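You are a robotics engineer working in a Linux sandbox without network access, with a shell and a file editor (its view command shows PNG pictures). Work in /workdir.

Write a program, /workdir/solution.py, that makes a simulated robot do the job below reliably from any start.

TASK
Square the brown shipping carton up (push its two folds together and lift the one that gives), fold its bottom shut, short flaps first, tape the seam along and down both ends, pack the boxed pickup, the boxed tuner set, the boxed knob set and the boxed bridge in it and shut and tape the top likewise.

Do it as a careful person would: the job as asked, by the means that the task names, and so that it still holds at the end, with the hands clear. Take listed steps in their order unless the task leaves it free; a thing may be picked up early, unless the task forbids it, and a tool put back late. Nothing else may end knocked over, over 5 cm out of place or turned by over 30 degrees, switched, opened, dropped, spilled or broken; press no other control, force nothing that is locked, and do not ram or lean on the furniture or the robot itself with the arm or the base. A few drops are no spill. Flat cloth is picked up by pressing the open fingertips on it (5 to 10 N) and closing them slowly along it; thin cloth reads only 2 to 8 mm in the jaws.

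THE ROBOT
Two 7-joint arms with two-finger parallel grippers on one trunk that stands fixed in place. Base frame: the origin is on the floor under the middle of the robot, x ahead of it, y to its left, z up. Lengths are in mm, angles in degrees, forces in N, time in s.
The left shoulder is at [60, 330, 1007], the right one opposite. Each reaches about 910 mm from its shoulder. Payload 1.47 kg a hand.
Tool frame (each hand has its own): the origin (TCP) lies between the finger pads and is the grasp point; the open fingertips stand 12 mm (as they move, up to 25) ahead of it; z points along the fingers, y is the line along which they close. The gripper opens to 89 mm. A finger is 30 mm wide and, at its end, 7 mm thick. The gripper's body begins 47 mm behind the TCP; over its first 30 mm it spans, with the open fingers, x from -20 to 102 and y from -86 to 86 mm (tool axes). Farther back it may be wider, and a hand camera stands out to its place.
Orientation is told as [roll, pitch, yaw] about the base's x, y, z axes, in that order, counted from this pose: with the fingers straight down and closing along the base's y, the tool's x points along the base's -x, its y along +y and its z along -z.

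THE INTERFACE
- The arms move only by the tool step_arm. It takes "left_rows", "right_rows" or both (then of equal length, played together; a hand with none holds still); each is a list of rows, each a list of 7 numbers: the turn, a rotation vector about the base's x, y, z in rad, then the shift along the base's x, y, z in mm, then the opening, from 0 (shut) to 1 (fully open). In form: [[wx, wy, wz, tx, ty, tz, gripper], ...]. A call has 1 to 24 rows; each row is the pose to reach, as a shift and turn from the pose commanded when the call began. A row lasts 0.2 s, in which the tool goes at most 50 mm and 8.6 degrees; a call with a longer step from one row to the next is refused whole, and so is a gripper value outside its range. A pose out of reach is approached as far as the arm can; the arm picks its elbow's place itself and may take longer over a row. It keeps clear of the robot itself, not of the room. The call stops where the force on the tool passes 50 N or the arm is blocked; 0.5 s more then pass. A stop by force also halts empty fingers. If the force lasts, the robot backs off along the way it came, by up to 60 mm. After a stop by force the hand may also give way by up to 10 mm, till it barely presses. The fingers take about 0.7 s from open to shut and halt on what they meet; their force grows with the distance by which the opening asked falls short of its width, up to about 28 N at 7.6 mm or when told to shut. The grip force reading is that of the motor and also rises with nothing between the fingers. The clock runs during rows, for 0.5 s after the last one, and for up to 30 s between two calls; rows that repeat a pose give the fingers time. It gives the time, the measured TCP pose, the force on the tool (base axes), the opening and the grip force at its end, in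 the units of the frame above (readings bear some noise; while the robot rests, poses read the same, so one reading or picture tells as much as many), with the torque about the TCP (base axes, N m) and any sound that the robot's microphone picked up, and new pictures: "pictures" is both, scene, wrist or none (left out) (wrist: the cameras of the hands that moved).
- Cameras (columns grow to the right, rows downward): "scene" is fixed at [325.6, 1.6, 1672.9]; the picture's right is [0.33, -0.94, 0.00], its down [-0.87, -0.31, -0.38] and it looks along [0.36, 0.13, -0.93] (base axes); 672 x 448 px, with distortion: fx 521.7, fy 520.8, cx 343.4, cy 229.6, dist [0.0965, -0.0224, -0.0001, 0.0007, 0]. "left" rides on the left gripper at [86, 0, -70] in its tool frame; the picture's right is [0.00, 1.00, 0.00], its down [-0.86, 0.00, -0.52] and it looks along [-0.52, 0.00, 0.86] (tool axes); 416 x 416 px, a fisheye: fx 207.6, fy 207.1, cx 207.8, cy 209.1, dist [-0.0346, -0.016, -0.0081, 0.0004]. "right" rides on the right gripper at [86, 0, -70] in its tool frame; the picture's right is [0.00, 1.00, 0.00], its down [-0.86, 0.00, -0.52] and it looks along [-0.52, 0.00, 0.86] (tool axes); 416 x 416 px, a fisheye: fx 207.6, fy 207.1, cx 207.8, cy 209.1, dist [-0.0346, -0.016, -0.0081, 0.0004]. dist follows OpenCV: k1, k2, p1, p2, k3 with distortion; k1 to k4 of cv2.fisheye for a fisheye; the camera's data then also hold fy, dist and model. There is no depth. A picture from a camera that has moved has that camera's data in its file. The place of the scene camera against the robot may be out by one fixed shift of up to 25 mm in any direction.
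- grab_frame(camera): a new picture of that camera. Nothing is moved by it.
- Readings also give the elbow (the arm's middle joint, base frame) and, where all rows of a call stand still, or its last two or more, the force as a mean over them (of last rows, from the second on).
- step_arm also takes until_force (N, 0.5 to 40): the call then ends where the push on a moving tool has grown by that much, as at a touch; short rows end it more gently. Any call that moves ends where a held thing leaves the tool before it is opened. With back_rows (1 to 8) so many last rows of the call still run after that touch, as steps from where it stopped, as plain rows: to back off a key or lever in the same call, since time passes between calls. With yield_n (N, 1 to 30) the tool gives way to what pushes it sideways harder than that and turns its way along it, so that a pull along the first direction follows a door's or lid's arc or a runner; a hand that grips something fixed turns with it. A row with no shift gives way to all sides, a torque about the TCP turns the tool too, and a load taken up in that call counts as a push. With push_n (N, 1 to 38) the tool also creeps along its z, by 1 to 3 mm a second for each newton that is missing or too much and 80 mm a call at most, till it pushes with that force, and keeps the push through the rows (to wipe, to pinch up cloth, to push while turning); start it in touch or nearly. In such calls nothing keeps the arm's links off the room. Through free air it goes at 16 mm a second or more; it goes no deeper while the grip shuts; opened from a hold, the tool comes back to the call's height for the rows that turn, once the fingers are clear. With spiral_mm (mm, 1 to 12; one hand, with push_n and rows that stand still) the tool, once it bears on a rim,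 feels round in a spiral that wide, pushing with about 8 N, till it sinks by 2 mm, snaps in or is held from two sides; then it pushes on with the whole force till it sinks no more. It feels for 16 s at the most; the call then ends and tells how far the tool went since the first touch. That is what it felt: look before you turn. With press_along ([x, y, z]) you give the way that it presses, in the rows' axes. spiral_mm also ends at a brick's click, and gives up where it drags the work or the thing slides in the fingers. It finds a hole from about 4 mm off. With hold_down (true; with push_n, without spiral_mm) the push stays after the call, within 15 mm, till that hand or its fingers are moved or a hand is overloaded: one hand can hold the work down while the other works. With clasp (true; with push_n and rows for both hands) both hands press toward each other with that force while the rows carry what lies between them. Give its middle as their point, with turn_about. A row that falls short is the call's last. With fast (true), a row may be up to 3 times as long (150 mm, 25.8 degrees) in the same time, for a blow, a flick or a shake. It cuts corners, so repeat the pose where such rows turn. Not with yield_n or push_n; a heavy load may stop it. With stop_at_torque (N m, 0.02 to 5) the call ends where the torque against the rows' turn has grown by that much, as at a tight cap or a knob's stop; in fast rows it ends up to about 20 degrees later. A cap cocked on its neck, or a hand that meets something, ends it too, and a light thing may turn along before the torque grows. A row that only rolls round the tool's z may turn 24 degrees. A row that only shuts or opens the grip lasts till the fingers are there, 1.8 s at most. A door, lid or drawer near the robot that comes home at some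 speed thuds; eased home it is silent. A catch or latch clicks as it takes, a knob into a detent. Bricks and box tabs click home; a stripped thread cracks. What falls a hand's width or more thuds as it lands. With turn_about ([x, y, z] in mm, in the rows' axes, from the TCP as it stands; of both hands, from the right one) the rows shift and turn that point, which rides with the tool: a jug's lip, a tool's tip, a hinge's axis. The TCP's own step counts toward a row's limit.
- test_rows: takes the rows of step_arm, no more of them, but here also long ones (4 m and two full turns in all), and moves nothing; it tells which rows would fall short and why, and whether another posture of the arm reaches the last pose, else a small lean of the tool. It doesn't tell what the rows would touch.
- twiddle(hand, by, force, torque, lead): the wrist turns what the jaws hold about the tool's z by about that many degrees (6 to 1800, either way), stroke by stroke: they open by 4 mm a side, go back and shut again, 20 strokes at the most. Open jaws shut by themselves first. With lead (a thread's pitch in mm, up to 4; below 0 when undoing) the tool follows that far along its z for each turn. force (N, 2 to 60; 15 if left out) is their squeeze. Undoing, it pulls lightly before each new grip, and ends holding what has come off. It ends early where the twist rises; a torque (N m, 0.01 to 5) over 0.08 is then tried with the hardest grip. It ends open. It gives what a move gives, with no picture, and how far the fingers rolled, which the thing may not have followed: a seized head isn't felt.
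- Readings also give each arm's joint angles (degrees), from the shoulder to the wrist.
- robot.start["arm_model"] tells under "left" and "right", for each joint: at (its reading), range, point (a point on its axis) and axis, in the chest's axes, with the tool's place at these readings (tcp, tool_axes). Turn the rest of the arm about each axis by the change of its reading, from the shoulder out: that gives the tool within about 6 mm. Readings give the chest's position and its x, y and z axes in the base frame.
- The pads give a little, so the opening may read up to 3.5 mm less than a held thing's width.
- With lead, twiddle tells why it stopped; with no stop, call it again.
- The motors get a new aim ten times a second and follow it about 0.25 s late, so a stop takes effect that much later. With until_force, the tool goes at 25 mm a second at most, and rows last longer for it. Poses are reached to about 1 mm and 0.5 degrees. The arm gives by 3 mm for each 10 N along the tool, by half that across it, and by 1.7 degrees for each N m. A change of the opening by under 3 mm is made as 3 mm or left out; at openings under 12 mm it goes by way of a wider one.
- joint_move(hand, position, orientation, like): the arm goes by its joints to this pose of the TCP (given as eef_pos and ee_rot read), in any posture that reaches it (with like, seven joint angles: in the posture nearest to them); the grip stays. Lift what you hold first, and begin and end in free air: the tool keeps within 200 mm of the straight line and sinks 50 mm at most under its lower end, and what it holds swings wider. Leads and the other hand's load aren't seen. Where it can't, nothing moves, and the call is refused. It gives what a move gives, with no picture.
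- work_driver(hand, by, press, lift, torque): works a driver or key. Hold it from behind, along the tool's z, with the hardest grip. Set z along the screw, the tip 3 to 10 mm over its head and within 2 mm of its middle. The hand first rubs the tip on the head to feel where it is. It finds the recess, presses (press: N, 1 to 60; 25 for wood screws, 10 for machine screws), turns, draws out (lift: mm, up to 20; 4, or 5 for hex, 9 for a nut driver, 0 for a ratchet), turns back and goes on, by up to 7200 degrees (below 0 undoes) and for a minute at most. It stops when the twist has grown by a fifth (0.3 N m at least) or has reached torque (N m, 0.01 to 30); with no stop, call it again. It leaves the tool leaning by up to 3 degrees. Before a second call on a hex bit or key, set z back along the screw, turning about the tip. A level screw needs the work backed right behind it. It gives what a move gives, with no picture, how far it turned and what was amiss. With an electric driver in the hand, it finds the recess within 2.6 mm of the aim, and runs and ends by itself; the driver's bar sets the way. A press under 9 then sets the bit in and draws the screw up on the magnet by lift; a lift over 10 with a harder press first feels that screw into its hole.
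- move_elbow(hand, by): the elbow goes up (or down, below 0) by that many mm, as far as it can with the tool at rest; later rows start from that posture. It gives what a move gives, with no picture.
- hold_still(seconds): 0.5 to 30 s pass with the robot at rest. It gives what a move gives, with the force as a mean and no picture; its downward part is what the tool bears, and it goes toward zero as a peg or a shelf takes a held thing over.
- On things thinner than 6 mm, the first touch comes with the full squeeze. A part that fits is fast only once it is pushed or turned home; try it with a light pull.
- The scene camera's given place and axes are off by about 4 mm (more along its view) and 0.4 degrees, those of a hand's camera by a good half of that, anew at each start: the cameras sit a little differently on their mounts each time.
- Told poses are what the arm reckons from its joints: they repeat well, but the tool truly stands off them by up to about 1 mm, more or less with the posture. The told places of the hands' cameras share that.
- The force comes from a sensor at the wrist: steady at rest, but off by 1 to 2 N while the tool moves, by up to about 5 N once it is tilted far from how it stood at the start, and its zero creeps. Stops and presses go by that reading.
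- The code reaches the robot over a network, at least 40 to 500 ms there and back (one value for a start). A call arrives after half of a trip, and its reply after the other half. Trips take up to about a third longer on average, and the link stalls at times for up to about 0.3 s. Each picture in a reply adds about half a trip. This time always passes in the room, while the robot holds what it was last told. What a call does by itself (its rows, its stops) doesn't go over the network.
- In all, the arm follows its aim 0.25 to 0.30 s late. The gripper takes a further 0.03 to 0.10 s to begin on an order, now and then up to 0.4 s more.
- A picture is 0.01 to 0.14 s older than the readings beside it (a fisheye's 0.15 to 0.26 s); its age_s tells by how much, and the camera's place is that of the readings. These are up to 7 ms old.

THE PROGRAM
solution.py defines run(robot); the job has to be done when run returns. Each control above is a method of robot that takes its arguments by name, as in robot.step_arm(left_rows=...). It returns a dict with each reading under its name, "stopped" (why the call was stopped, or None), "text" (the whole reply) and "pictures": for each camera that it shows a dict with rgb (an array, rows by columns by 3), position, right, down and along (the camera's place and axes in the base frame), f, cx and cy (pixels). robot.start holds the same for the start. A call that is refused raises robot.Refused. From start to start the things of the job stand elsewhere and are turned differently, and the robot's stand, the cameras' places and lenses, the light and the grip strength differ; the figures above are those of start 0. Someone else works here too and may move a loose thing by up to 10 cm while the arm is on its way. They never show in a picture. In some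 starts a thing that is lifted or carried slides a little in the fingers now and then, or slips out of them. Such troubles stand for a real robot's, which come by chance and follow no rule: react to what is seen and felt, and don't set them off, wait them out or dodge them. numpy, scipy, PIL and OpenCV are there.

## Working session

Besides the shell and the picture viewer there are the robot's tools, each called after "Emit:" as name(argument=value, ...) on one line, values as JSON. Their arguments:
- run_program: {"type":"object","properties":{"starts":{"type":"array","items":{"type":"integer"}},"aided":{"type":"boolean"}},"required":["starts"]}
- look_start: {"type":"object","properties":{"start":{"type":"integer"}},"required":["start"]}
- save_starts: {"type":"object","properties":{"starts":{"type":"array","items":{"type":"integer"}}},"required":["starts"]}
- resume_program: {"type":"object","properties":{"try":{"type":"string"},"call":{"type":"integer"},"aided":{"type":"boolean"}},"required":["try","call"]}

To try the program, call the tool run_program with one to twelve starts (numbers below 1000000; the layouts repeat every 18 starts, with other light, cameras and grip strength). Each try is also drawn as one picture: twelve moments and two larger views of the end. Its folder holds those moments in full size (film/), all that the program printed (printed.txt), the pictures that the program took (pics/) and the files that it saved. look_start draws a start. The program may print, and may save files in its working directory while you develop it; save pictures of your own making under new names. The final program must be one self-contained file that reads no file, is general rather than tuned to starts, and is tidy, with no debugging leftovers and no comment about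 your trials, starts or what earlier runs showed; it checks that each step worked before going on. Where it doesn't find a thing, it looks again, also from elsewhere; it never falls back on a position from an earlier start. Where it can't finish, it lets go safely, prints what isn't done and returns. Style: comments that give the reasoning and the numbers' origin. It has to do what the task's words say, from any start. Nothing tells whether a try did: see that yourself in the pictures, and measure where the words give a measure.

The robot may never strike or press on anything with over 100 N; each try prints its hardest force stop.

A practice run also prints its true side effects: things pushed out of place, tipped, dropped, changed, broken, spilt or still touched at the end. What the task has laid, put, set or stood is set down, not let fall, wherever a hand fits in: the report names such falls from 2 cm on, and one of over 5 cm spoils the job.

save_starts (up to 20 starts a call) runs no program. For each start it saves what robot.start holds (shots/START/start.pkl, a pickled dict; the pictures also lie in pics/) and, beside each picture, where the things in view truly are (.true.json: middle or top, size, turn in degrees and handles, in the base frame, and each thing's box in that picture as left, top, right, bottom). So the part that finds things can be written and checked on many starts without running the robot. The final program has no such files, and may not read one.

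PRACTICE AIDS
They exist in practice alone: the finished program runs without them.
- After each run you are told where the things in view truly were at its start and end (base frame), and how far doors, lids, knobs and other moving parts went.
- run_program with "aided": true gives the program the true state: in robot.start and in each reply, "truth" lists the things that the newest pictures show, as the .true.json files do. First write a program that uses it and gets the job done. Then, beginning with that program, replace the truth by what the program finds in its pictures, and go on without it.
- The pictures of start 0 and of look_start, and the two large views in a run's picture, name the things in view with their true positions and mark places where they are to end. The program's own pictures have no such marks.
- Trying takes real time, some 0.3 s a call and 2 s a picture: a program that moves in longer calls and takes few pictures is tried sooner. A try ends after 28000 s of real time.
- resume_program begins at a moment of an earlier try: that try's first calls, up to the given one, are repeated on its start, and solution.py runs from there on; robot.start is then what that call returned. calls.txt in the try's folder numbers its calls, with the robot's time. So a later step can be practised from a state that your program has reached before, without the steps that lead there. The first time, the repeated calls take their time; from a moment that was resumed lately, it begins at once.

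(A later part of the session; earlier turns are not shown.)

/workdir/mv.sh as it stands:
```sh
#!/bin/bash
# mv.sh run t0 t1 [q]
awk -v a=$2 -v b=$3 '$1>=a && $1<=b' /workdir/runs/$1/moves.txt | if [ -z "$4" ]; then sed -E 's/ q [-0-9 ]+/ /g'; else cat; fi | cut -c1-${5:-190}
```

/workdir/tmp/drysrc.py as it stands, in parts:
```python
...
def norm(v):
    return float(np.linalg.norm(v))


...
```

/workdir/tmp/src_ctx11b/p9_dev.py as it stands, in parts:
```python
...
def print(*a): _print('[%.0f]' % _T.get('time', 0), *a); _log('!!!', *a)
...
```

Emit:
run_program(starts=[3,7,8,13,14,16,17,6], aided=true)

```text
start 3: the program ran to its end; ended at 640 s after 325 calls; force stops 0; side effects: none; picture: runs/051_start3/film.png
truly, at the start (base frame, mm): brown shipping carton middle [409.0, 157.0, 742.0], turned -102.0 degrees; boxed pickup middle [625.0, 246.0, 758.0], turned -153.0 degrees; brown shipping carton inside top [365.0, 166.0, 818.0], turned -102.0 degrees; boxed tuner set middle [688.0, 113.0, 757.0], turned 88.0 degrees; boxed knob set middle [555.0, -67.0, 755.0], turned 111.0 degrees; boxed bridge middle [694.0, -188.0, 754.0], turned -118.0 degrees; wound copper coil middle [505.0, 450.0, 746.0], turned -90.0 degrees; flat ceramic magnet middle [555.0, 450.0, 743.0], turned -90.0 degrees; brown shipping carton back top flap middle [466.0, -8.0, 751.0], turned to 0.0 degrees (shut 90.0, open 0.0); brown shipping carton back wall middle [379.0, 11.0, 751.0], turned to 178.0 degrees (shut 90.0, open 0.0); red tape gun middle [396.0, -257.0, 769.0], turned -4.0 degrees; brass baseplate middle [520.0, 580.0, 749.0], turned -90.0 degrees; steel pole piece middle [711.0, 434.0, 756.0], turned -90.0 degrees; steel pole piece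 middle [711.0, 402.0, 756.0], turned -90.0 degrees; steel pole piece middle [711.0, 466.0, 756.0], turned -90.0 degrees; brown shipping carton back bottom flap middle [292.0, 29.0, 751.0], turned to 0.0 degrees (shut 90.0, open 0.0)
truly, at the end (base frame, mm): brown shipping carton middle [507.0, 146.0, 792.0], turned -6.0 degrees; brown shipping carton right top flap middle [569.0, 61.0, 839.0], turned to 89.9 degrees (shut 90.0, open 0.0); brown shipping carton back top flap middle [498.0, 31.0, 843.0], turned to 90.1 degrees (shut 90.0, open 0.0); brown shipping carton right wall middle [607.0, 58.0, 792.0], turned to 88.4 degrees (shut 90.0, open 0.0); brown shipping carton left top flap middle [432.0, 78.0, 839.0], turned to 89.9 degrees (shut 90.0, open 0.0); brown shipping carton left wall middle [394.0, 81.0, 792.0], turned to 88.4 degrees (shut 90.0, open 0.0); brown shipping carton front top flap middle [503.0, 108.0, 843.0], turned to 90.2 degrees (shut 90.0, open 0.0); brown shipping carton back wall middle [494.0, -7.0, 792.0], turned to 91.6 degrees (shut 90.0, open 0.0); carton leaflet middle [853.0, 94.0, 873.0], turned -90.0 degrees; red tape gun middle [394.0, -257.0, 769.0], turned -4.0 degrees
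truly, parts that move: brown shipping carton back top flap turns from 90 (shut) to 0 (open) degrees: 0 at the start, -0.5 to 90.2 on the way, 90.1 at the end; brown shipping carton back wall turns from 90 (shut) to 0 (open) degrees: 178 at the start, 45 to 178 on the way, 91.6 at the end; brown shipping carton back bottom flap turns from 90 (shut) to 0 (open) degrees: 0 at the start, -0.6 to 90.3 on the way, 90 at the end; brown shipping carton left top flap turns from 90 (shut) to 0 (open) degrees: 0 at the start, 0 to 109.2 on the way, 89.9 at the end; brown shipping carton front top flap turns from 90 (shut) to 0 (open) degrees: 0 at the start, 0 to 90.2 on the way, 90.2 at the end; brown shipping carton left wall turns from 90 (shut) to 0 (open) degrees: 2 at the start, 2 to 135 on the way, 88.4 at the end; brown shipping carton left bottom flap turns from 90 (shut) to 0 (open) degrees: 0 at the start, 0 to 124.3 on the way, 89.7 at the end; brown shipping carton front bottom flap turns from 90 (shut) to 0 (open) degrees: 0 at the start, -0.8 to 90.3 on the way, 90 at the end

start 7: the program ran to its end; ended at 651 s after 353 calls; force stops 0; side effects: none; picture: runs/051_start7/film.png
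truly, at the start (base frame, mm): boxed pickup middle [728.0, 149.0, 758.0], turned 144.0 degrees; brown shipping carton inside top [545.0, -64.0, 818.0], turned -119.0 degrees; boxed tuner set middle [787.0, -5.0, 757.0], turned 30.0 degrees; boxed knob set middle [779.0, -137.0, 755.0], turned 73.0 degrees; boxed bridge middle [783.0, -263.0, 754.0], turned 0.0 degrees; brown shipping carton back wall middle [512.0, -217.0, 751.0], turned to 178.0 degrees (shut 90.0, open 0.0); brown shipping carton back top flap middle [589.0, -260.0, 751.0], turned to 0.0 degrees (shut 90.0, open 0.0); brown shipping carton left bottom flap middle [524.0, -18.0, 748.0], turned to 0.0 degrees (shut 90.0, open 0.0); brown shipping carton front bottom flap middle [506.0, -42.0, 742.0], turned to 0.0 degrees (shut 90.0, open 0.0); brown shipping carton back bottom flap middle [434.0, -174.0, 751.0], turned to 0.0 degrees (shut 90.0, open 0.0); red tape gun middle [665.0, -390.0, 769.0], turned 5.0 degrees; brown shipping carton left wall middle [599.0, -59.0, 748.0], turned to 2.0 degrees (shut 90.0, open 0.0); brown shipping carton front top flap middle [662.0, -128.0, 742.0], turned to 0.0 degrees (shut 90.0, open 0.0); brown shipping carton left top flap middle [673.0, -100.0, 748.0], turned to 0.0 degrees (shut 90.0, open 0.0); wound copper coil middle [655.0, 350.0, 746.0], turned -90.0 degrees; flat ceramic magnet middle [705.0, 350.0, 743.0], turned -90.0 degrees
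truly, at the end (base frame, mm): brown shipping carton middle [516.0, 116.0, 792.0], turned -8.0 degrees; brown shipping carton right top flap middle [575.0, 29.0, 839.0], turned to 89.8 degrees (shut 90.0, open 0.0); brown shipping carton back top flap middle [504.0, 1.0, 843.0], turned to 90.0 degrees (shut 90.0, open 0.0); brown shipping carton right wall middle [613.0, 25.0, 792.0], turned to 88.5 degrees (shut 90.0, open 0.0); brown shipping carton left top flap middle [440.0, 50.0, 839.0], turned to 89.8 degrees (shut 90.0, open 0.0); brown shipping carton left wall middle [402.0, 54.0, 792.0], turned to 88.5 degrees (shut 90.0, open 0.0); brown shipping carton front top flap middle [511.0, 78.0, 843.0], turned to 90.1 degrees (shut 90.0, open 0.0); brown shipping carton back wall middle [499.0, -37.0, 792.0], turned to 91.5 degrees (shut 90.0, open 0.0); carton leaflet middle [972.0, -55.0, 873.0], turned -90.0 degrees; red tape gun middle [664.0, -392.0, 769.0], turned 7.0 degrees; wound copper coil middle [655.0, 350.0, 746.0], turned -90.0 degrees
truly, parts that move: brown shipping carton back wall turns from 90 (shut) to 0 (open) degrees: 178 at the start, 45 to 178 on the way, 91.5 at the end; brown shipping carton back top flap turns from 90 (shut) to 0 (open) degrees: 0 at the start, -0.8 to 90.1 on the way, 90 at the end; brown shipping carton left bottom flap turns from 90 (shut) to 0 (open) degrees: 0 at the start, 0 to 121.2 on the way, 89.7 at the end; brown shipping carton front bottom flap turns from 90 (shut) to 0 (open) degrees: 0 at the start, 0 to 90.3 on the way, 90 at the end; brown shipping carton back bottom flap turns from 90 (shut) to 0 (open) degrees: 0 at the start, -0.3 to 90.3 on the way, 90 at the end; brown shipping carton left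 wall turns from 90 (shut) to 0 (open) degrees: 2 at the start, 2 to 135 on the way, 88.5 at the end; brown shipping carton front top flap turns from 90 (shut) to 0 (open) degrees: 0 at the start, -1.5 to 90.1 on the way, 90.1 at the end; brown shipping carton left top flap turns from 90 (shut) to 0 (open) degrees: 0 at the start, 0 to 109.4 on the way, 89.8 at the end

start 8: the program ran to its end; ended at 34 s after 17 calls; force stops 0; side effects: none; picture: runs/051_start8/film.png
truly, at the start (base frame, mm): boxed pickup middle [607.0, 270.0, 758.0], turned 168.0 degrees; brown shipping carton inside top [520.0, 70.0, 818.0], turned -90.0 degrees; boxed tuner set middle [745.0, 176.0, 757.0], turned 96.0 degrees; boxed knob set middle [805.0, 0.0, 755.0], turned -123.0 degrees; boxed bridge middle [798.0, -123.0, 754.0], turned 63.0 degrees; brown shipping carton back bottom flap middle [476.0, -80.0, 751.0], turned to 0.0 degrees (shut 90.0, open 0.0); brown shipping carton back wall middle [565.0, -80.0, 751.0], turned to 178.0 degrees (shut 90.0, open 0.0); brown shipping carton front bottom flap middle [476.0, 70.0, 742.0], turned to 0.0 degrees (shut 90.0, open 0.0); red tape gun middle [564.0, -282.0, 769.0], turned 0.0 degrees; brown shipping carton back top flap middle [654.0, -80.0, 751.0], turned to 0.0 degrees (shut 90.0, open 0.0); brown shipping carton left bottom flap middle [480.0, 100.0, 748.0], turned to 0.0 degrees (shut 90.0, open 0.0); brown shipping carton left wall middle [565.0, 100.0, 748.0], turned to 2.0 degrees (shut 90.0, open 0.0); brown shipping carton front top flap middle [654.0, 70.0, 742.0], turned to 0.0 degrees (shut 90.0, open 0.0); brown shipping carton left top flap middle [650.0, 100.0, 748.0], turned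 to 0.0 degrees (shut 90.0, open 0.0)
truly, at the end (base frame, mm): brown shipping carton middle [565.0, 70.0, 742.0], turned -90.0 degrees; boxed pickup middle [607.0, 270.0, 758.0], turned 168.0 degrees; brown shipping carton inside top [520.0, 70.0, 818.0], turned -90.0 degrees; boxed tuner set middle [745.0, 176.0, 757.0], turned 96.0 degrees; boxed knob set middle [805.0, 0.0, 755.0], turned -123.0 degrees; boxed bridge middle [798.0, -123.0, 754.0], turned 63.0 degrees; red tape gun middle [564.0, -282.0, 769.0], turned 0.0 degrees; brown shipping carton left bottom flap middle [480.0, 100.0, 748.0], turned to 0.0 degrees (shut 90.0, open 0.0); brown shipping carton back bottom flap middle [476.0, -80.0, 751.0], turned to 0.0 degrees (shut 90.0, open 0.0); brown shipping carton right wall middle [565.0, -110.0, 744.0], turned to 2.0 degrees (shut 90.0, open 0.0); brown shipping carton left wall middle [565.0, 100.0, 748.0], turned to 2.0 degrees (shut 90.0, open 0.0); brown shipping carton front bottom flap middle [476.0, 70.0, 742.0], turned to 0.0 degrees (shut 90.0, open 0.0); brown shipping carton back wall middle [565.0, -80.0, 751.0], turned to 178.0 degrees (shut 90.0, open 0.0); wound copper coil middle [655.0, 450.0, 746.0], turned -90.0 degrees; brown shipping carton left top flap middle [650.0, 100.0, 748.0], turned to 0.0 degrees (shut 90.0, open 0.0); brown shipping carton back top flap middle [654.0, -80.0, 751.0], turned to 0.0 degrees (shut 90.0, open 0.0)
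truly, parts that move: brown shipping carton back bottom flap turns from 90 (shut) to 0 (open) degrees: 0 at the start, 0 to 0 on the way, 0 at the end; brown shipping carton back wall turns from 90 (shut) to 0 (open) degrees: 178 at the start, 178 to 178 on the way, 178 at the end; brown shipping carton front bottom flap turns from 90 (shut) to 0 (open) degrees: 0 at the start, 0 to 0 on the way, 0 at the end; brown shipping carton back top flap turns from 90 (shut) to 0 (open) degrees: 0 at the start, 0 to 0 on the way, 0 at the end; brown shipping carton left bottom flap turns from 90 (shut) to 0 (open) degrees: 0 at the start, 0 to 0 on the way, 0 at the end; brown shipping carton left wall turns from 90 (shut) to 0 (open) degrees: 2 at the start, 2 to 2 on the way, 2 at the end; brown shipping carton front top flap turns from 90 (shut) to 0 (open) degrees: 0 at the start, 0 to 0 on the way, 0 at the end; brown shipping carton left top flap turns from 90 (shut) to 0 (open) degrees: 0 at the start, 0 to 0 on the way, 0 at the end
[32] Stopped: not to be seen: bridge, knob set. Not done: square the carton up; fold the short bottom flaps; fold the long bottom flaps; tape the bottom; put the gun back; turn the carton over; pack the pickup; pack the tuner set; pack the knob set; pack the bridge; fold the short top flaps; fold the long top flaps; tape the top; put the gun back.

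start 13: the program ran to its end; ended at 580 s after 312 calls; force stops 0; side effects: none; picture: runs/051_start13/film.png
truly, at the start (base frame, mm): boxed pickup middle [668.0, 209.0, 758.0], turned -90.0 degrees; brown shipping carton inside top [437.0, 99.0, 818.0], turned -95.0 degrees; boxed tuner set middle [670.0, 69.0, 757.0], turned -102.0 degrees; boxed knob set middle [658.0, -58.0, 755.0], turned 115.0 degrees; boxed bridge middle [736.0, -169.0, 754.0], turned 46.0 degrees; brown shipping carton left wall middle [484.0, 125.0, 748.0], turned to 2.0 degrees (shut 90.0, open 0.0); brown shipping carton left bottom flap middle [400.0, 133.0, 748.0], turned to 0.0 degrees (shut 90.0, open 0.0); brown shipping carton left top flap middle [569.0, 118.0, 748.0], turned to 0.0 degrees (shut 90.0, open 0.0); brown shipping carton back wall middle [469.0, -54.0, 751.0], turned to 178.0 degrees (shut 90.0, open 0.0); brown shipping carton front bottom flap middle [393.0, 103.0, 742.0], turned to 0.0 degrees (shut 90.0, open 0.0); brown shipping carton back bottom flap middle [381.0, -47.0, 751.0], turned to 0.0 degrees (shut 90.0, open 0.0); wound copper coil middle [605.0, 400.0, 746.0], turned -90.0 degrees; brown shipping carton front top flap middle [570.0, 88.0, 742.0], turned to 0.0 degrees (shut 90.0, open 0.0); brown shipping carton back top flap middle [558.0, -61.0, 751.0], turned to 0.0 degrees (shut 90.0, open 0.0); red tape gun middle [544.0, -301.0, 769.0], turned -1.0 degrees; flat ceramic magnet middle [655.0, 400.0, 743.0], turned -90.0 degrees
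truly, at the end (base frame, mm): brown shipping carton middle [458.0, 148.0, 792.0], turned -6.0 degrees; brown shipping carton right top flap middle [522.0, 63.0, 839.0], turned to 90.0 degrees (shut 90.0, open 0.0); brown shipping carton back top flap middle [452.0, 33.0, 843.0], turned to 90.2 degrees (shut 90.0, open 0.0); brown shipping carton right wall middle [560.0, 61.0, 792.0], turned to 87.6 degrees (shut 90.0, open 0.0); brown shipping carton left top flap middle [385.0, 80.0, 839.0], turned to 90.0 degrees (shut 90.0, open 0.0); brown shipping carton left wall middle [347.0, 83.0, 792.0], turned to 87.6 degrees (shut 90.0, open 0.0); brown shipping carton front top flap middle [454.0, 110.0, 843.0], turned to 90.3 degrees (shut 90.0, open 0.0); brown shipping carton back wall middle [448.0, -5.0, 792.0], turned to 92.4 degrees (shut 90.0, open 0.0); red tape gun middle [545.0, -302.0, 769.0], turned -1.0 degrees; carton leaflet middle [938.0, -94.0, 873.0], turned -83.0 degrees
truly, parts that move: brown shipping carton left wall turns from 90 (shut) to 0 (open) degrees: 2 at the start, 2 to 135 on the way, 87.6 at the end; brown shipping carton left bottom flap turns from 90 (shut) to 0 (open) degrees: 0 at the start, 0 to 123.6 on the way, 89.7 at the end; brown shipping carton left top flap turns from 90 (shut) to 0 (open) degrees: 0 at the start, 0 to 109.5 on the way, 90 at the end; brown shipping carton back wall turns from 90 (shut) to 0 (open) degrees: 178 at the start, 45 to 178 on the way, 92.4 at the end; brown shipping carton front bottom flap turns from 90 (shut) to 0 (open) degrees: 0 at the start, -1.5 to 90.3 on the way, 90 at the end; brown shipping carton back bottom flap turns from 90 (shut) to 0 (open) degrees: 0 at the start, -0.5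 to 90.3 on the way, 90 at the end; brown shipping carton front top flap turns from 90 (shut) to 0 (open) degrees: 0 at the start, -0.9 to 90.3 on the way, 90.3 at the end; brown shipping carton back top flap turns from 90 (shut) to 0 (open) degrees: 0 at the start, -0.9 to 90.2 on the way, 90.2 at the end

start 14: the program ran to its end; ended at 676 s after 372 calls; force stops 0; side effects: none; picture: runs/051_start14/film.png
truly, at the start (base frame, mm): boxed pickup middle [705.0, 253.0, 758.0], turned -5.0 degrees; brown shipping carton inside top [484.0, 194.0, 818.0], turned -114.0 degrees; boxed tuner set middle [712.0, -35.0, 757.0], turned -177.0 degrees; boxed knob set middle [775.0, 82.0, 755.0], turned -47.0 degrees; boxed bridge middle [749.0, -136.0, 754.0], turned 140.0 degrees; brown shipping carton left bottom flap middle [459.0, 238.0, 748.0], turned to 0.0 degrees (shut 90.0, open 0.0); brown shipping carton front bottom flap middle [444.0, 212.0, 742.0], turned to 0.0 degrees (shut 90.0, open 0.0); brown shipping carton left wall middle [537.0, 204.0, 748.0], turned to 2.0 degrees (shut 90.0, open 0.0); brown shipping carton left top flap middle [615.0, 170.0, 748.0], turned to 0.0 degrees (shut 90.0, open 0.0); brown shipping carton back bottom flap middle [384.0, 74.0, 751.0], turned to 0.0 degrees (shut 90.0, open 0.0); brown shipping carton front top flap middle [607.0, 140.0, 742.0], turned to 0.0 degrees (shut 90.0, open 0.0); wound copper coil middle [605.0, 500.0, 746.0], turned -90.0 degrees; brown shipping carton back wall middle [465.0, 39.0, 751.0], turned to 178.0 degrees (shut 90.0, open 0.0); brown shipping carton right bottom flap middle [375.0, 45.0, 744.0], turned to -0.0 degrees (shut 90.0, open 0.0); flat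 ceramic magnet middle [655.0, 500.0, 743.0], turned -90.0 degrees; brown shipping carton right wall middle [453.0, 11.0, 744.0], turned to 2.0 degrees (shut 90.0, open 0.0)
truly, at the end (base frame, mm): brown shipping carton middle [460.0, 139.0, 792.0], turned -9.0 degrees; brown shipping carton right top flap middle [518.0, 51.0, 839.0], turned to 89.8 degrees (shut 90.0, open 0.0); brown shipping carton back top flap middle [446.0, 24.0, 843.0], turned to 90.0 degrees (shut 90.0, open 0.0); brown shipping carton right wall middle [555.0, 46.0, 792.0], turned to 88.1 degrees (shut 90.0, open 0.0); brown shipping carton left top flap middle [382.0, 75.0, 839.0], turned to 89.8 degrees (shut 90.0, open 0.0); brown shipping carton left wall middle [345.0, 80.0, 792.0], turned to 88.1 degrees (shut 90.0, open 0.0); brown shipping carton front top flap middle [454.0, 101.0, 843.0], turned to 90.1 degrees (shut 90.0, open 0.0); brown shipping carton back wall middle [440.0, -13.0, 792.0], turned to 91.9 degrees (shut 90.0, open 0.0); red tape gun middle [489.0, -223.0, 769.0], turned 5.0 degrees; carton leaflet middle [948.0, 98.0, 873.0], turned -94.0 degrees
truly, parts that move: brown shipping carton left bottom flap turns from 90 (shut) to 0 (open) degrees: 0 at the start, 0 to 122.9 on the way, 89.7 at the end; brown shipping carton front bottom flap turns from 90 (shut) to 0 (open) degrees: 0 at the start, -0.7 to 90.3 on the way, 90 at the end; brown shipping carton left wall turns from 90 (shut) to 0 (open) degrees: 2 at the start, 2 to 135 on the way, 88.1 at the end; brown shipping carton left top flap turns from 90 (shut) to 0 (open) degrees: 0 at the start, -0.1 to 108.8 on the way, 89.8 at the end; brown shipping carton back bottom flap turns from 90 (shut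) to 0 (open) degrees: 0 at the start, -0.7 to 90.3 on the way, 90 at the end; brown shipping carton front top flap turns from 90 (shut) to 0 (open) degrees: 0 at the start, -1.1 to 90.1 on the way, 90.1 at the end; brown shipping carton back wall turns from 90 (shut) to 0 (open) degrees: 178 at the start, 45 to 178 on the way, 91.9 at the end; brown shipping carton right bottom flap turns from 90 (shut) to 0 (open) degrees: -0 at the start, -0 to 121.2 on the way, 89.7 at the end
[554] Trying to tape the top: no tape came off the roll.

start 16: the program ran to its end; ended at 611 s after 338 calls; force stops 0; side effects: none; picture: runs/051_start16/film.png
truly, at the start (base frame, mm): brown shipping carton middle [634.0, -102.0, 742.0], turned -94.0 degrees; boxed pickup middle [678.0, 92.0, 758.0], turned -100.0 degrees; brown shipping carton inside top [590.0, -99.0, 818.0], turned -94.0 degrees; boxed tuner set middle [801.0, -31.0, 757.0], turned -91.0 degrees; boxed knob set middle [812.0, -165.0, 755.0], turned -103.0 degrees; boxed bridge middle [777.0, -304.0, 754.0], turned -92.0 degrees; brown shipping carton back bottom flap middle [535.0, -246.0, 751.0], turned to 0.0 degrees (shut 90.0, open 0.0); brown shipping carton back wall middle [624.0, -252.0, 751.0], turned to 178.0 degrees (shut 90.0, open 0.0); red tape gun middle [662.0, -428.0, 769.0], turned -1.0 degrees; brown shipping carton back top flap middle [713.0, -258.0, 751.0], turned to 0.0 degrees (shut 90.0, open 0.0); brown shipping carton front bottom flap middle [546.0, -96.0, 742.0], turned to 0.0 degrees (shut 90.0, open 0.0); brown shipping carton left bottom flap middle [552.0, -67.0, 748.0], turned to 0.0 degrees (shut 90.0, open 0.0); brown shipping carton left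 wall middle [636.0, -72.0, 748.0], turned to 2.0 degrees (shut 90.0, open 0.0); brown shipping carton front top flap middle [723.0, -108.0, 742.0], turned to 0.0 degrees (shut 90.0, open 0.0); brown shipping carton left top flap middle [721.0, -78.0, 748.0], turned to 0.0 degrees (shut 90.0, open 0.0); wound copper coil middle [705.0, 300.0, 746.0], turned -90.0 degrees
truly, at the end (base frame, mm): brown shipping carton middle [564.0, 26.0, 792.0], turned -6.0 degrees; brown shipping carton right top flap middle [625.0, -57.0, 839.0], turned to 89.7 degrees (shut 90.0, open 0.0); brown shipping carton back top flap middle [553.0, -89.0, 843.0], turned to 89.8 degrees (shut 90.0, open 0.0); brown shipping carton right wall middle [663.0, -61.0, 792.0], turned to 90.0 degrees (shut 90.0, open 0.0); brown shipping carton left top flap middle [488.0, -44.0, 839.0], turned to 89.7 degrees (shut 90.0, open 0.0); brown shipping carton left wall middle [450.0, -40.0, 792.0], turned to 90.0 degrees (shut 90.0, open 0.0); brown shipping carton front top flap middle [560.0, -12.0, 843.0], turned to 89.9 degrees (shut 90.0, open 0.0); brown shipping carton back wall middle [549.0, -127.0, 792.0], turned to 90.0 degrees (shut 90.0, open 0.0); carton leaflet middle [957.0, -85.0, 873.0], turned -89.0 degrees; red tape gun middle [662.0, -430.0, 769.0], turned 1.0 degrees
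truly, parts that move: brown shipping carton back bottom flap turns from 90 (shut) to 0 (open) degrees: 0 at the start, -1.4 to 90.1 on the way, 90 at the end; brown shipping carton back wall turns from 90 (shut) to 0 (open) degrees: 178 at the start, 45 to 178 on the way, 90 at the end; brown shipping carton back top flap turns from 90 (shut) to 0 (open) degrees: 0 at the start, -1.5 to 89.8 on the way, 89.8 at the end; brown shipping carton front bottom flap turns from 90 (shut) to 0 (open) degrees: 0 at the start, -1.5 to 90.1 on the way, 90 at the end; brown shipping carton left bottom flap turns from 90 (shut) to 0 (open) degrees: 0 at the start, 0 to 121.5 on the way, 89.7 at the end; brown shipping carton left wall turns from 90 (shut) to 0 (open) degrees: 2 at the start, 2 to 135 on the way, 90 at the end; brown shipping carton front top flap turns from 90 (shut) to 0 (open) degrees: 0 at the start, -1.5 to 89.9 on the way, 89.9 at the end; brown shipping carton left top flap turns from 90 (shut) to 0 (open) degrees: 0 at the start, 0 to 108.7 on the way, 89.7 at the end

start 17: the program ran to its end; ended at 773 s after 378 calls; force stops 0; side effects: none; picture: runs/051_start17/film.png
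truly, at the start (base frame, mm): boxed pickup middle [654.0, 246.0, 758.0], turned -99.0 degrees; brown shipping carton inside top [552.0, 77.0, 818.0], turned -107.0 degrees; boxed tuner set middle [807.0, 145.0, 757.0], turned -100.0 degrees; boxed knob set middle [790.0, 12.0, 755.0], turned 32.0 degrees; boxed bridge middle [810.0, -154.0, 754.0], turned 130.0 degrees; brown shipping carton back bottom flap middle [465.0, -53.0, 751.0], turned to 0.0 degrees (shut 90.0, open 0.0); brown shipping carton back wall middle [550.0, -79.0, 751.0], turned to 178.0 degrees (shut 90.0, open 0.0); brown shipping carton left bottom flap middle [523.0, 118.0, 748.0], turned to 0.0 degrees (shut 90.0, open 0.0); brown shipping carton front bottom flap middle [510.0, 91.0, 742.0], turned to 0.0 degrees (shut 90.0, open 0.0); brown shipping carton back top flap middle [635.0, -105.0, 751.0], turned to 0.0 degrees (shut 90.0, open 0.0); red tape gun middle [607.0, -288.0, 769.0], turned -1.0 degrees; brown shipping carton left wall middle [604.0, 93.0, 748.0], turned to 2.0 degrees (shut 90.0, open 0.0); brown shipping carton front top flap middle [680.0, 38.0, 742.0], turned to 0.0 degrees (shut 90.0, open 0.0); brown shipping carton left top flap middle [685.0, 68.0, 748.0], turned to 0.0 degrees (shut 90.0, open 0.0)
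truly, at the end (base frame, mm): brown shipping carton middle [560.0, 107.0, 792.0], turned -7.0 degrees; brown shipping carton right top flap middle [621.0, 20.0, 839.0], turned to 90.0 degrees (shut 90.0, open 0.0); brown shipping carton back top flap middle [550.0, -8.0, 843.0], turned to 90.2 degrees (shut 90.0, open 0.0); brown shipping carton right wall middle [659.0, 17.0, 792.0], turned to 87.9 degrees (shut 90.0, open 0.0); brown shipping carton left top flap middle [485.0, 41.0, 839.0], turned to 90.0 degrees (shut 90.0, open 0.0); brown shipping carton left wall middle [447.0, 44.0, 792.0], turned to 87.9 degrees (shut 90.0, open 0.0); brown shipping carton front top flap middle [555.0, 69.0, 843.0], turned to 90.3 degrees (shut 90.0, open 0.0); brown shipping carton back wall middle [545.0, -46.0, 792.0], turned to 92.1 degrees (shut 90.0, open 0.0); red tape gun middle [604.0, -288.0, 769.0], turned 0.0 degrees; carton leaflet middle [1049.0, 59.0, 873.0], turned -90.0 degrees
truly, parts that move: brown shipping carton back bottom flap turns from 90 (shut) to 0 (open) degrees: 0 at the start, -0.3 to 90.3 on the way, 90 at the end; brown shipping carton back wall turns from 90 (shut) to 0 (open) degrees: 178 at the start, 45 to 178 on the way, 92.1 at the end; brown shipping carton left bottom flap turns from 90 (shut) to 0 (open) degrees: 0 at the start, 0 to 123.2 on the way, 89.7 at the end; brown shipping carton front bottom flap turns from 90 (shut) to 0 (open) degrees: 0 at the start, -0.1 to 90.3 on the way, 90 at the end; brown shipping carton back top flap turns from 90 (shut) to 0 (open) degrees: 0 at the start, -1.3 to 90.2 on the way, 90.2 at the end; brown shipping carton left wall turns from 90 (shut) to 0 (open) degrees: 2 at the start,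 2 to 135 on the way, 87.9 at the end; brown shipping carton front top flap turns from 90 (shut) to 0 (open) degrees: 0 at the start, -1.5 to 90.3 on the way, 90.3 at the end; brown shipping carton left top flap turns from 90 (shut) to 0 (open) degrees: 0 at the start, 0 to 109 on the way, 90 at the end
[459] Trying to pack the knob set: the knob set left the left hand.

start 6: the program ran to its end; ended at 223 s after 111 calls; force stops 1, the hardest at 50 N; side effects: none; picture: runs/051_start6/film.png
truly, at the start (base frame, mm): boxed pickup middle [739.0, 90.0, 758.0], turned -115.0 degrees; brown shipping carton inside top [494.0, -46.0, 818.0], turned -94.0 degrees; boxed tuner set middle [725.0, -37.0, 757.0], turned 146.0 degrees; boxed knob set middle [533.0, 135.0, 755.0], turned 20.0 degrees; boxed bridge middle [752.0, -172.0, 754.0], turned 93.0 degrees; red tape gun middle [518.0, -377.0, 769.0], turned 5.0 degrees; brown shipping carton back wall middle [527.0, -199.0, 751.0], turned to 178.0 degrees (shut 90.0, open 0.0); brown shipping carton back top flap middle [616.0, -206.0, 751.0], turned to 0.0 degrees (shut 90.0, open 0.0); brown shipping carton back bottom flap middle [439.0, -192.0, 751.0], turned to 0.0 degrees (shut 90.0, open 0.0); brown shipping carton front top flap middle [627.0, -56.0, 742.0], turned to 0.0 degrees (shut 90.0, open 0.0); brown shipping carton left wall middle [541.0, -19.0, 748.0], turned to 2.0 degrees (shut 90.0, open 0.0); brown shipping carton left top flap middle [626.0, -26.0, 748.0], turned to 0.0 degrees (shut 90.0, open 0.0); brown shipping carton front bottom flap middle [450.0, -43.0, 742.0], turned to 0.0 degrees (shut 90.0, open 0.0); brown shipping carton left bottom flap middle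 [456.0, -13.0, 748.0], turned to 0.0 degrees (shut 90.0, open 0.0); wound copper coil middle [605.0, 350.0, 746.0], turned -90.0 degrees; carton leaflet middle [935.0, -130.0, 873.0], turned -85.0 degrees
truly, at the end (base frame, mm): brown shipping carton middle [626.0, 38.0, 775.0], turned -53.0 degrees; boxed pickup middle [739.0, 90.0, 758.0], turned -115.0 degrees; brown shipping carton inside top [579.0, 6.0, 843.0], turned -53.0 degrees; boxed knob set middle [533.0, 135.0, 755.0], turned 20.0 degrees; boxed bridge middle [752.0, -172.0, 754.0], turned 93.0 degrees; red tape gun middle [518.0, -377.0, 769.0], turned 5.0 degrees; wound copper coil middle [605.0, 350.0, 746.0], turned -90.0 degrees; brown shipping carton back bottom flap middle [643.0, -135.0, 776.0], turned to 0.1 degrees (shut 90.0, open 0.0); flat ceramic magnet middle [655.0, 350.0, 743.0], turned -90.0 degrees; brown shipping carton left top flap middle [673.0, 112.0, 796.0], turned to 0.3 degrees (shut 90.0, open 0.0); brown shipping carton left wall middle [606.0, 62.0, 782.0], turned to 3.5 degrees (shut 90.0, open 0.0); brass baseplate middle [620.0, 480.0, 749.0], turned -90.0 degrees; brown shipping carton left bottom flap middle [539.0, 12.0, 769.0], turned to -0.9 degrees (shut 90.0, open 0.0); brown shipping carton front bottom flap middle [555.0, -14.0, 761.0], turned to 1.3 degrees (shut 90.0, open 0.0); brown shipping carton front top flap middle [696.0, 91.0, 789.0], turned to -0.5 degrees (shut 90.0, open 0.0); brown shipping carton back wall middle [713.0, -83.0, 791.0], turned to 176.5 degrees (shut 90.0, open 0.0)
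truly, parts that move: brown shipping carton back wall turns from 90 (shut) to 0 (open) degrees: 178 at the start, 162.7 to 178 on the way, 176.5 at the end; brown shipping carton back top flap turns from 90 (shut) to 0 (open) degrees: 0 at the start, 0 to 0.5 on the way, 0.5 at the end; brown shipping carton back bottom flap turns from 90 (shut) to 0 (open) degrees: 0 at the start, 0 to 0.1 on the way, 0.1 at the end; brown shipping carton front top flap turns from 90 (shut) to 0 (open) degrees: 0 at the start, -0.5 to 0 on the way, -0.5 at the end; brown shipping carton left wall turns from 90 (shut) to 0 (open) degrees: 2 at the start, 2 to 17.3 on the way, 3.5 at the end; brown shipping carton left top flap turns from 90 (shut) to 0 (open) degrees: 0 at the start, 0 to 0.3 on the way, 0.3 at the end; brown shipping carton front bottom flap turns from 90 (shut) to 0 (open) degrees: 0 at the start, 0 to 1.3 on the way, 1.3 at the end; brown shipping carton left bottom flap turns from 90 (shut) to 0 (open) degrees: 0 at the start, -0.9 to 0 on the way, -0.9 at the end
[48] Trying to square the carton up: stopped in row 4 (right hand): the force on the tool passed its limit at 50 N (the readings are from after the stop); the commanded pose is now the measured one.
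[100] Trying to square the carton up: the carton is not to be seen as it should stand.
[120] Trying to square the carton up: not to be seen: carton.
[143] Trying to square the carton up: not to be seen: carton.
[169] Trying to square the carton up: not to be seen: carton.
[196] Trying to square the carton up: not to be seen: carton.
[222] Stopped: five tries to square the carton up failed. Not done: square the carton up; fold the short bottom flaps; fold the long bottom flaps; tape the bottom; put the gun back; turn the carton over; pack the pickup; pack the tuner set; pack the knob set; pack the bridge; fold the short top flaps; fold the long top flaps; tape the top; put the gun back.
```

```bash
cd /workdir && cat runs/051_start8/dev.txt | cut -c1-170; ls runs/051_start8/pics; echo; head -24 runs/051_start6/dev.txt | cut -c1-170; ./mv.sh 051_start6 20 75 | cut -c1-200
```

```text
16 wake.survey.spot flat  (565, -8) turned 0 [0.52, 0.39, 0.35] err +0.1 -2.5 +0.1 t0.5
16 wake.survey.spot box tuner set (598, -266) turned 8 [0.59, 0.54, 0.53] err -424.1 +192.4 -87.7 t0.5
16 wake.survey.spot box knob set None [0.41, 0.4, 0.39] true (805, 0) turned -123 t0.4
16 wake.survey.spot box bridge None [0.46, 0.4, 0.4] true (798, -123) turned 63 t0.5
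16 wake.survey.spot box pickup (608, 270) turned 169 [0.73, 0.46, 0.42] err -0.8 -0.6 +0.8 t0.5
16 wake.survey.spot gun  (521, -301) turned 0 [0.74] err -0.6 -1.9 +0.4 t0.3
22 wake.survey.spot box bridge None [0.39, 0.38, 0.37] true (798, -123) turned 63 t0.7
22 wake.survey.spot box knob set None [0.38, 0.35, 0.35] true (805, 0) turned -123 t0.7
27 wake.survey.spot box bridge None [0.43, 0.36, 0.35] true (798, -123) turned 63 t0.8
27 wake.survey.spot box knob set None [0.36, 0.35, 0.31] true (805, 0) turned -123 t0.7
32 wake.survey.spot box bridge None [0.35, 0.33, 0.31] true (798, -123) turned 63 t1.0
32 wake.survey.spot box knob set None [0.37, 0.35, 0.33] true (805, 0) turned -123 t0.9
!!! Stopped: not to be seen: bridge, knob set. Not done: square the carton up; fold the short bottom flaps; fold the long bottom flaps; tape the bottom; put the gun back;
000_left.json
000_left.png
000_right.json
000_right.png
000_scene.json
000_scene.png
006_left.json
006_left.png
007_right.json
007_right.png
009_left.json
009_left.png
010_right.json
010_right.png
013_left.json
013_left.png
014_right.json
014_right.png
017_left.json
017_left.png
018_right.json
018_right.png
020_left.json
020_left.png
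022_right.json
022_right.png

15 wake.survey.spot box tuner set (725, -38) turned 145 [0.77, 0.56, 0.55] err -0.9 +0.5 -0.9 t0.5
15 wake.survey.spot flat  (532, -124) turned -5 [0.52, 0.39, 0.35] err -0.4 -0.1 -0.5 t0.5
15 wake.survey.spot gun  (475, -398) turned 5 [0.71] err -2.8 -0.6 +0.2 t0.4
15 wake.survey.spot box pickup (737, 93) turned -113 [0.69, 0.47, 0.43] err -1.5 -2.8 +1.7 t0.6
15 wake.survey.spot box bridge (752, -176) turned 92 [0.74, 0.35, 0.24] err -3.5 +0.3 -0.9 t0.5
15 wake.survey.spot box knob set (531, 138) turned 21 [0.67, 0.63, 0.49] err -0.7 +3.3 +0.7 t0.5
== square the carton up 14.6
25 _ach.square.approach.spot flat  (532, -121) turned -4 [0.47, 0.46, 0.34] err -0.1 +2.7 -0.2 t0.4
39 _ach.square.survey.spot box tuner set (725, -37) turned 145 [0.77, 0.77, 0.55] err -0.6 +0.2 -0.9 t0.5
39 _ach.square.survey.spot flat  (432, -107) turned -0 [0.56, 0.39, 0.29] err -0.4 +0.4 -0.2 t0.5
39 _ach.square.survey.spot gun  (475, -399) turned 5 [0.71, 0.71] err -3.2 -1.0 +0.2 t0.4
39 _ach.square.survey.spot box pickup (738, 93) turned -114 [0.71, 0.69, 0.49] err -2.4 -2.6 +0.9 t0.5
39 _ach.square.survey.spot box bridge (752, -175) turned 92 [0.74, 0.74, 0.35] err -2.9 +0.6 -0.9 t0.5
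39 _ach.square.survey.spot box knob set (532, 138) turned 20 [0.68, 0.68, 0.62] err -0.1 +3.6 +0.2 t0.5
48 _ach.square.approach.spot flat  (431, -104) turned 0 [0.48, 0.48, 0.34] err -1.0 +3.1 +0.1 t0.4
!!! Trying to square the carton up: stopped in row 4 (right hand): the force on the tool passed its limit at 50 N (the readings are from after the stop); the commanded po
69 _ach.survey.spot box tuner set (547, -350) turned -13 [0.57, 0.55, 0.55] err -27.4 +358.9 -159.0 t0.5
69 _ach.survey.spot flat  None [0.29, 0.28, 0.23] true (669, -24) turned 37 t0.5
69 _ach.survey.spot gun  (475, -399) turned 5 [0.71, 0.71] err -2.8 -1.0 +0.2 t0.4
69 _ach.survey.spot box pickup None [0.47, 0.37, 0.37] true (739, 90) turned -115 t0.5
69 _ach.survey.spot box bridge None [0.41, 0.4, 0.38] true (752, -172) turned 93 t0.5
69 _ach.survey.spot box knob set (531, 138) turned 18 [0.66, 0.66, 0.46] err -1.3 +3.3 -2.1 t0.5
74 _ach.survey.spot box bridge None [0.31, 0.31, 0.25] true (752, -172) turned 93 t0.9
74 _ach.survey.spot box pickup None [0.4, 0.33, 0.32] true (739, 90) turned -115 t0.8
24.8 approach:1794 |l 540 -14 847 F -0.1 -0.1 -0.2 w62/0 |r 523 -234 847 F -0.2 -0.1 0.1 w62/0 
28.2 square:1832 |l 540 -12 784 F 0.2 0.0 0.0 w62/0 |r 523 -231 784 F 0.0 0.1 0.3 w62/0 
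29.7 slide_flat:1107 |l 540 -11 771 F -1.3 1.4 5.3 w62/2 |r 524 -231 772 F -2.9 -0.9 8.9 w63/3 
33.7 slide_flat:1111 |l 422 6 771 F 1.1 1.1 3.5 w62/1 |r 426 -214 772 F 1.4 -1.5 6.8 w63/1 
35.3 slide_flat:1112 |l 420 6 822 F 0.2 -0.1 0.0 w62/0 |r 422 -214 822 F -0.2 0.1 -0.1 w62/0 
37.3 rise:1732 |l 420 7 1032 F 0.3 -0.2 -0.6 w62/0 |r 422 -214 1032 F 0.1 0.0 0.1 w62/0 
39.3 travel:1738 |l 519 200 1060 F 0.1 -0.4 0.0 w89/0 |r 520 -200 1060 F 0.0 0.0 0.1 w89/0 
48.5 approach:1794 |l 432 4 847 F 0.0 0.1 0.0 w62/0 |r 431 -217 847 F 0.1 0.3 0.5 w62/0 
51.5 square:1832 |l 431 99 784 F 0.1 -0.2 0.1 w62/0 |r 431 -308 784 F 0.2 0.3 0.5 w62/0 
53.1 square_up:1194 |l 430 99 764 F 0.2 -0.2 -0.1 w62/0 |r 430 -308 763 F -0.1 0.3 0.3 w62/0 
55.0 square_up:1200 |l 431 92 764 F -1.5 28.4 8.1 w63/2 |r 430 -298 764 F -0.4 -32.4 1.9 w62/0 
58.5 square_up:1205 |l 430 94 786 F 0.0 31.3 -1.2 w62/1 |r 429 -295 790 F 0.0 -31.3 0.2 w62/0 
60.0 square_up:1208 |l 430 94 796 F 0.0 26.9 -1.2 w62/1 |r 430 -295 799 F 0.0 -27.3 -0.1 w62/0 
61.6 square_up:1208 |l 430 94 796 F 0.1 31.4 -1.4 w62/0 |r 430 -295 800 F 0.0 -31.4 0.1 w62/0 
63.4 square_up:1208 |l 431 93 794 F 0.4 2.8 -0.4 w62/0 |r 430 -293 799 F 0.0 -2.6 -0.1 w62/0 stopped in row 4 (right hand): the force on the tool passed its limit at 50
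65.0 let_go:1722 |l 431 92 818 F 0.1 4.2 -0.8 w62/0 |r 430 -293 823 F -0.1 -4.3 -0.2 w62/0 
67.0 rise:1732 |l 431 92 1031 F -0.1 4.5 -1.1 w62/0 |r 430 -293 1032 F 0.5 -4.6 -0.3 w62/0 
68.6 travel:1738 |l 520 198 1061 F 0.0 -0.5 0.2 w89/0 |r 520 -199 1061 F 0.1 0.1 0.6 w89/0 thud 
73.9 travel:1738 |l 600 148 1061 F -0.1 -0.6 -0.2 w89/0 |r 600 -149 1061 F -0.1 0.1 0.3 w89/0 
```

```bash
cd /workdir && cat > tmp/sq.py <<'EOF'
import sys,glob,re
import numpy as np
for d in sorted(sum((glob.glob('runs/%s_*'%r) for r in sys.argv[1:]),[])):
    try: L=[l for l in open(d+'/moves.txt') if ' square_up:' in l]
    except: continue
    out=[]
    for l in L[1:9]:
        m=re.findall(r'\|[lr] (\S+) (\S+) (\S+) F (\S+) (\S+) (\S+)',l)
        if len(m)<2: continue
        a=np.array(m,float); sp=np.linalg.norm(a[0,:3]-a[1,:3])
        if sp<340: break
        out.append('[z%d/%d s%.0f F%.0f fz%.1f/%.1f]'%(a[0,2]-764,a[1,2]-764,sp,(np.hypot(*a[0,3:5])+np.hypot(*a[1,3:5]))/2,a[0,5],a[1,5])+(' STOP' if 'stopped' in l else ''))
    print(d[5:],' '.join(out))
EOF
./py tmp/sq.py 044 046 050 051
```

```text
044_start0 [z1/0 s390 F22 fz2.6/3.6] [z0/0 s390 F28 fz4.2/5.4] [z0/0 s390 F32 fz4.2/6.4] [z27/26 s385 F31 fz2.3/3.0] [z37/36 s382 F26 fz3.1/4.0]
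044_start11 [z0/0 s389 F26 fz7.3/-0.1] [z-1/0 s389 F32 fz9.2/0.3] [z24/29 s384 F31 fz2.3/3.9] [z34/38 s381 F24 fz2.9/3.6] [z86/73 s355 F2 fz-0.3/-0.8] STOP
044_start15 [z1/-2 s388 F23 fz2.2/3.6] [z1/-2 s388 F28 fz2.1/3.7] [z1/-2 s388 F32 fz2.8/4.7] [z27/25 s385 F31 fz2.1/3.3] [z38/35 s381 F26 fz3.1/3.8]
044_start4 [z0/0 s388 F28 fz3.2/4.6] [z0/0 s388 F32 fz4.6/5.2] [z27/25 s384 F32 fz3.6/2.1] [z37/36 s380 F25 fz3.8/3.0]
044_start9 [z1/-1 s388 F26 fz3.6/5.9] [z1/-1 s388 F32 fz4.6/7.3] [z27/25 s385 F31 fz2.0/3.2] [z37/36 s381 F25 fz2.9/3.7]
046_start1 [z3/-2 s388 F25 fz3.1/4.7] [z4/-2 s388 F31 fz3.2/7.8] [z29/22 s383 F29 fz2.1/2.4] [z39/33 s381 F23 fz2.8/2.9]
046_start10 [z0/0 s389 F25 fz7.0/1.8] [z0/0 s388 F31 fz9.0/2.1] [z23/28 s384 F29 fz1.6/3.1] [z34/38 s381 F24 fz1.9/3.8]
046_start12 [z0/0 s389 F21 fz3.4/1.6] [z0/0 s389 F27 fz4.2/2.3] [z0/0 s388 F32 fz5.5/3.3] [z25/27 s385 F31 fz2.5/3.2] [z35/36 s381 F25 fz2.7/3.6]
046_start2 [z-1/1 s389 F30 fz10.0/0.4] [z22/29 s385 F27 fz1.1/3.3] [z32/38 s381 F21 fz1.5/2.9]
046_start4 [z-1/0 s387 F27 fz4.0/4.6] [z-1/0 s387 F32 fz5.3/5.7] [z26/25 s384 F31 fz3.6/2.0] [z36/36 s380 F24 fz3.7/2.9]
046_start5 [z0/1 s389 F20 fz5.6/-0.6] [z0/2 s388 F25 fz7.4/-0.2] [z0/2 s388 F30 fz8.6/0.1] [z0/2 s388 F32 fz9.7/0.1] [z22/31 s384 F30 fz1.5/4.2] [z34/40 s381 F26 fz2.8/4.6] [z85/72 s356 F3 fz-0.4/-0.4] STOP
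046_start6 [z-1/0 s389 F31 fz8.4/4.4] [z24/28 s385 F29 fz1.8/3.4] [z34/37 s382 F22 fz2.0/3.2]
046_start9 [z1/-1 s388 F26 fz3.5/5.4] [z1/-1 s388 F32 fz4.7/7.2] [z27/24 s384 F31 fz2.3/3.5] [z36/35 s381 F25 fz2.9/3.6]
050_start10 [z-1/0 s389 F26 fz8.1/0.0] [z-1/0 s388 F31 fz9.6/0.2] [z22/28 s383 F30 fz1.9/3.7] [z34/38 s380 F24 fz2.5/3.8]
050_start11 [z0/0 s389 F27 fz7.9/-0.1] [z-1/0 s389 F32 fz9.9/-0.1] [z23/28 s385 F31 fz2.4/3.4] [z34/38 s382 F24 fz2.4/3.8] [z87/75 s352 F2 fz-0.4/-1.0] STOP
050_start2 [z-1/0 s390 F30 fz10.1/-0.2] [z22/30 s385 F27 fz1.2/3.2] [z33/38 s382 F20 fz1.6/2.5]
050_start9 [z1/-1 s388 F26 fz2.9/4.5] [z1/-1 s388 F32 fz4.7/7.1] [z27/25 s384 F31 fz2.3/3.2] [z36/36 s382 F25 fz2.7/3.6]
051_start13 [z1/-2 s388 F28 fz3.8/6.7] [z0/-1 s388 F32 fz4.0/7.0] [z27/24 s384 F31 fz2.3/3.0] [z37/35 s381 F24 fz2.7/4.0]
051_start14 [z2/-1 s390 F25 fz3.8/5.6] [z3/-2 s388 F30 fz5.1/7.5] [z4/-2 s389 F34 fz4.8/6.8] [z29/23 s385 F33 fz2.4/3.3] [z39/34 s381 F27 fz3.1/4.6]
051_start16 [z0/1 s389 F20 fz5.2/-0.1] [z0/2 s389 F25 fz6.2/-0.1] [z0/1 s388 F29 fz7.7/0.0] [z0/2 s388 F32 fz8.3/0.1] [z23/31 s382 F31 fz2.1/4.1] [z34/41 s380 F26 fz2.7/5.0]
051_start17 [z0/0 s389 F22 fz3.2/2.1] [z0/0 s388 F28 fz4.4/2.5] [z0/0 s387 F32 fz4.9/5.1] [z25/27 s384 F31 fz2.1/4.1] [z36/38 s380 F25 fz2.7/4.7]
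051_start3 [z2/-2 s388 F32 fz3.3/6.9] [z29/22 s384 F31 fz2.3/3.2] [z38/32 s381 F23 fz2.1/2.9]
051_start6 [z0/0 s390 F30 fz8.1/1.9] [z22/26 s389 F31 fz-1.2/0.2] [z32/35 s389 F27 fz-1.2/-0.1] [z32/36 s389 F31 fz-1.4/0.1] [z30/35 s386 F3 fz-0.4/-0.1] STOP
051_start7 [z1/0 s388 F22 fz2.7/3.4] [z1/0 s387 F26 fz3.3/4.3] [z1/-1 s387 F32 fz4.6/6.5] [z25/24 s384 F31 fz2.0/2.2] [z37/36 s381 F24 fz2.7/3.4]
051_start8 
```

```bash
cd /workdir && cat ev.py | head -60; ls shots | wc -l
```

```text
"""dev harness for the eyes"""
import sys, glob, re, time, types, pickle, os, numpy as np, cv2
from scipy.spatial.transform import Rotation as Rot
import views as VW
from PIL import Image
from montage import montage
S=types.ModuleType('S')
exec(compile(''.join(open(f).read() for f in ['src/p0_head.py','src/p1a_fit.py']+[f for f in ['src/p1b_find.py'] if os.path.exists(f)]),'S','exec'),S.__dict__)
CN='brown shipping carton'; D=np.diag([-1.,1,-1])
RUNS=sorted(os.path.dirname(f) for f in glob.glob('/workdir/runs/*/views.jsonl'))
_c={}
def views(run):
    if run not in _c: _c[run]=VW.views(run)
    return _c[run]
def pose(v,h):
    n=v['now']; return S.Pose(np.array(n[h+'_eef_pos']),Rot.from_euler('xyz',n[h+'_ee_rot'],degrees=True).as_matrix()@D,n[h+'_grip_width']/89)
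MOUNT={}; CAST={}
def tool(v):
    """tool pose from the told camera"""
    p=VW.pic(v); a=np.radians(31.2); MR=np.array([(0,1,0),(-np.cos(a),0,-np.sin(a)),(-np.sin(a),0,np.cos(a))]).T
    R=np.column_stack([p[k] for k in ('right','down','along')])@MR.T
    return S.Pose(p['position']-R@(86,0,-70),R,v['now'][v['cam']+'_grip_width']/89)
def mount(v):
    k=v['run'],v['cam']
    if k not in MOUNT:
        v0=[x for x in views('/workdir/runs/'+v['run']) if x['cam']==v['cam'] and x['tag'] in ('flat','_ach.wake','wake')][0]; P=tool(v0)
        f,sc=S.fit([S.View(VW.pic(v0))],S.hand_strokes(),P,(9,9,9,0,0,0),step=1.5); MOUNT[k]=(P.p-f.p)@P.R
    return MOUNT[k]
def cast(v):
    k=v['run'],v['cam']
    if k not in CAST:
        v0=[x for x in views('/workdir/runs/'+v['run']) if x['cam']==v['cam'] and x['tag'] in ('flat','_ach.wake','wake')][0]
        CAST[k]=S.mat_colour(view(v0,raw=True)) if hasattr(S,'mat_colour') else 0.
    return CAST[k]
def view(v,raw=False,hide=()):
    p=VW.pic(v); h=v['cam']; o='left' if h=='right' else 'right'; P=tool(v)
    w=S.View(p,S.hand_parts(P)+[S.hand_outline(pose(v,o))]+list(hide),P.R@mount(v),0. if raw else cast(v)); w.rgb=p['rgb']; return w
def groups(run,pat):
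    """consecutive wrist views with the same tag and time -> (tag, [v], truth)"""
    G=[]; T={}
    for v in views(run):
        T={**T,**v['T']}
        if v['cam']=='scene': continue
        if G and G[-1][0]==v['tag'] and G[-1][1][0]['now']['time']==v['now']['time'] and G[-1][1][-1]['cam']!=v['cam']: G[-1][1].append(v); G[-1][2]=T
        else: G.append([v['tag'],[v],T])
    return [g for g in G if re.fullmatch(pat,g[0])]
def draw(w,*sets,scale=2,mask=False):
    im=w.rgb.copy()
    if mask: im[w.hidden]=im[w.hidden]//2+np.uint8((60,0,60))
    im=cv2.resize(im,None,fx=scale,fy=scale,interpolation=cv2.INTER_CUBIC)
    for st,col in zip(sets,((0,255,0),(0,255,255),(255,0,255))):
        for p in ((w.pixels(st.reshape(-1,3))+.5)*scale-.5): cv2.circle(im,(int(round(p[0])),int(round(p[1]))),1,col,-1)
    return Image.fromarray(im)
def true_flat(T):
    t=T[CN+' back wall']; v=-S.unit(t['axis']); c=np.array(t['centre'])+75*np.cross(S.Z,v); return S.Place(c[0],c[1],740,S.bearing(v))
def true_gun(T):
    t=T['red tape gun']; return S.Place(*(np.array(t['centre'])+S.turn(S.Z,t['yaw'])@(-42,-17,0))[:2],769,t['yaw'])
def true_box(T,n): t=T['boxed '+n]; return S.Place(*t['centre'],t['yaw'])
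def true_carton(T):
    r=T[CN]; yaw=S.wrap(r['yaw'],180); P=S.Place(0,0,0,yaw); ins=np.array(T[CN+' inside']['top']); rc=np.array(r['centre'])
18
```

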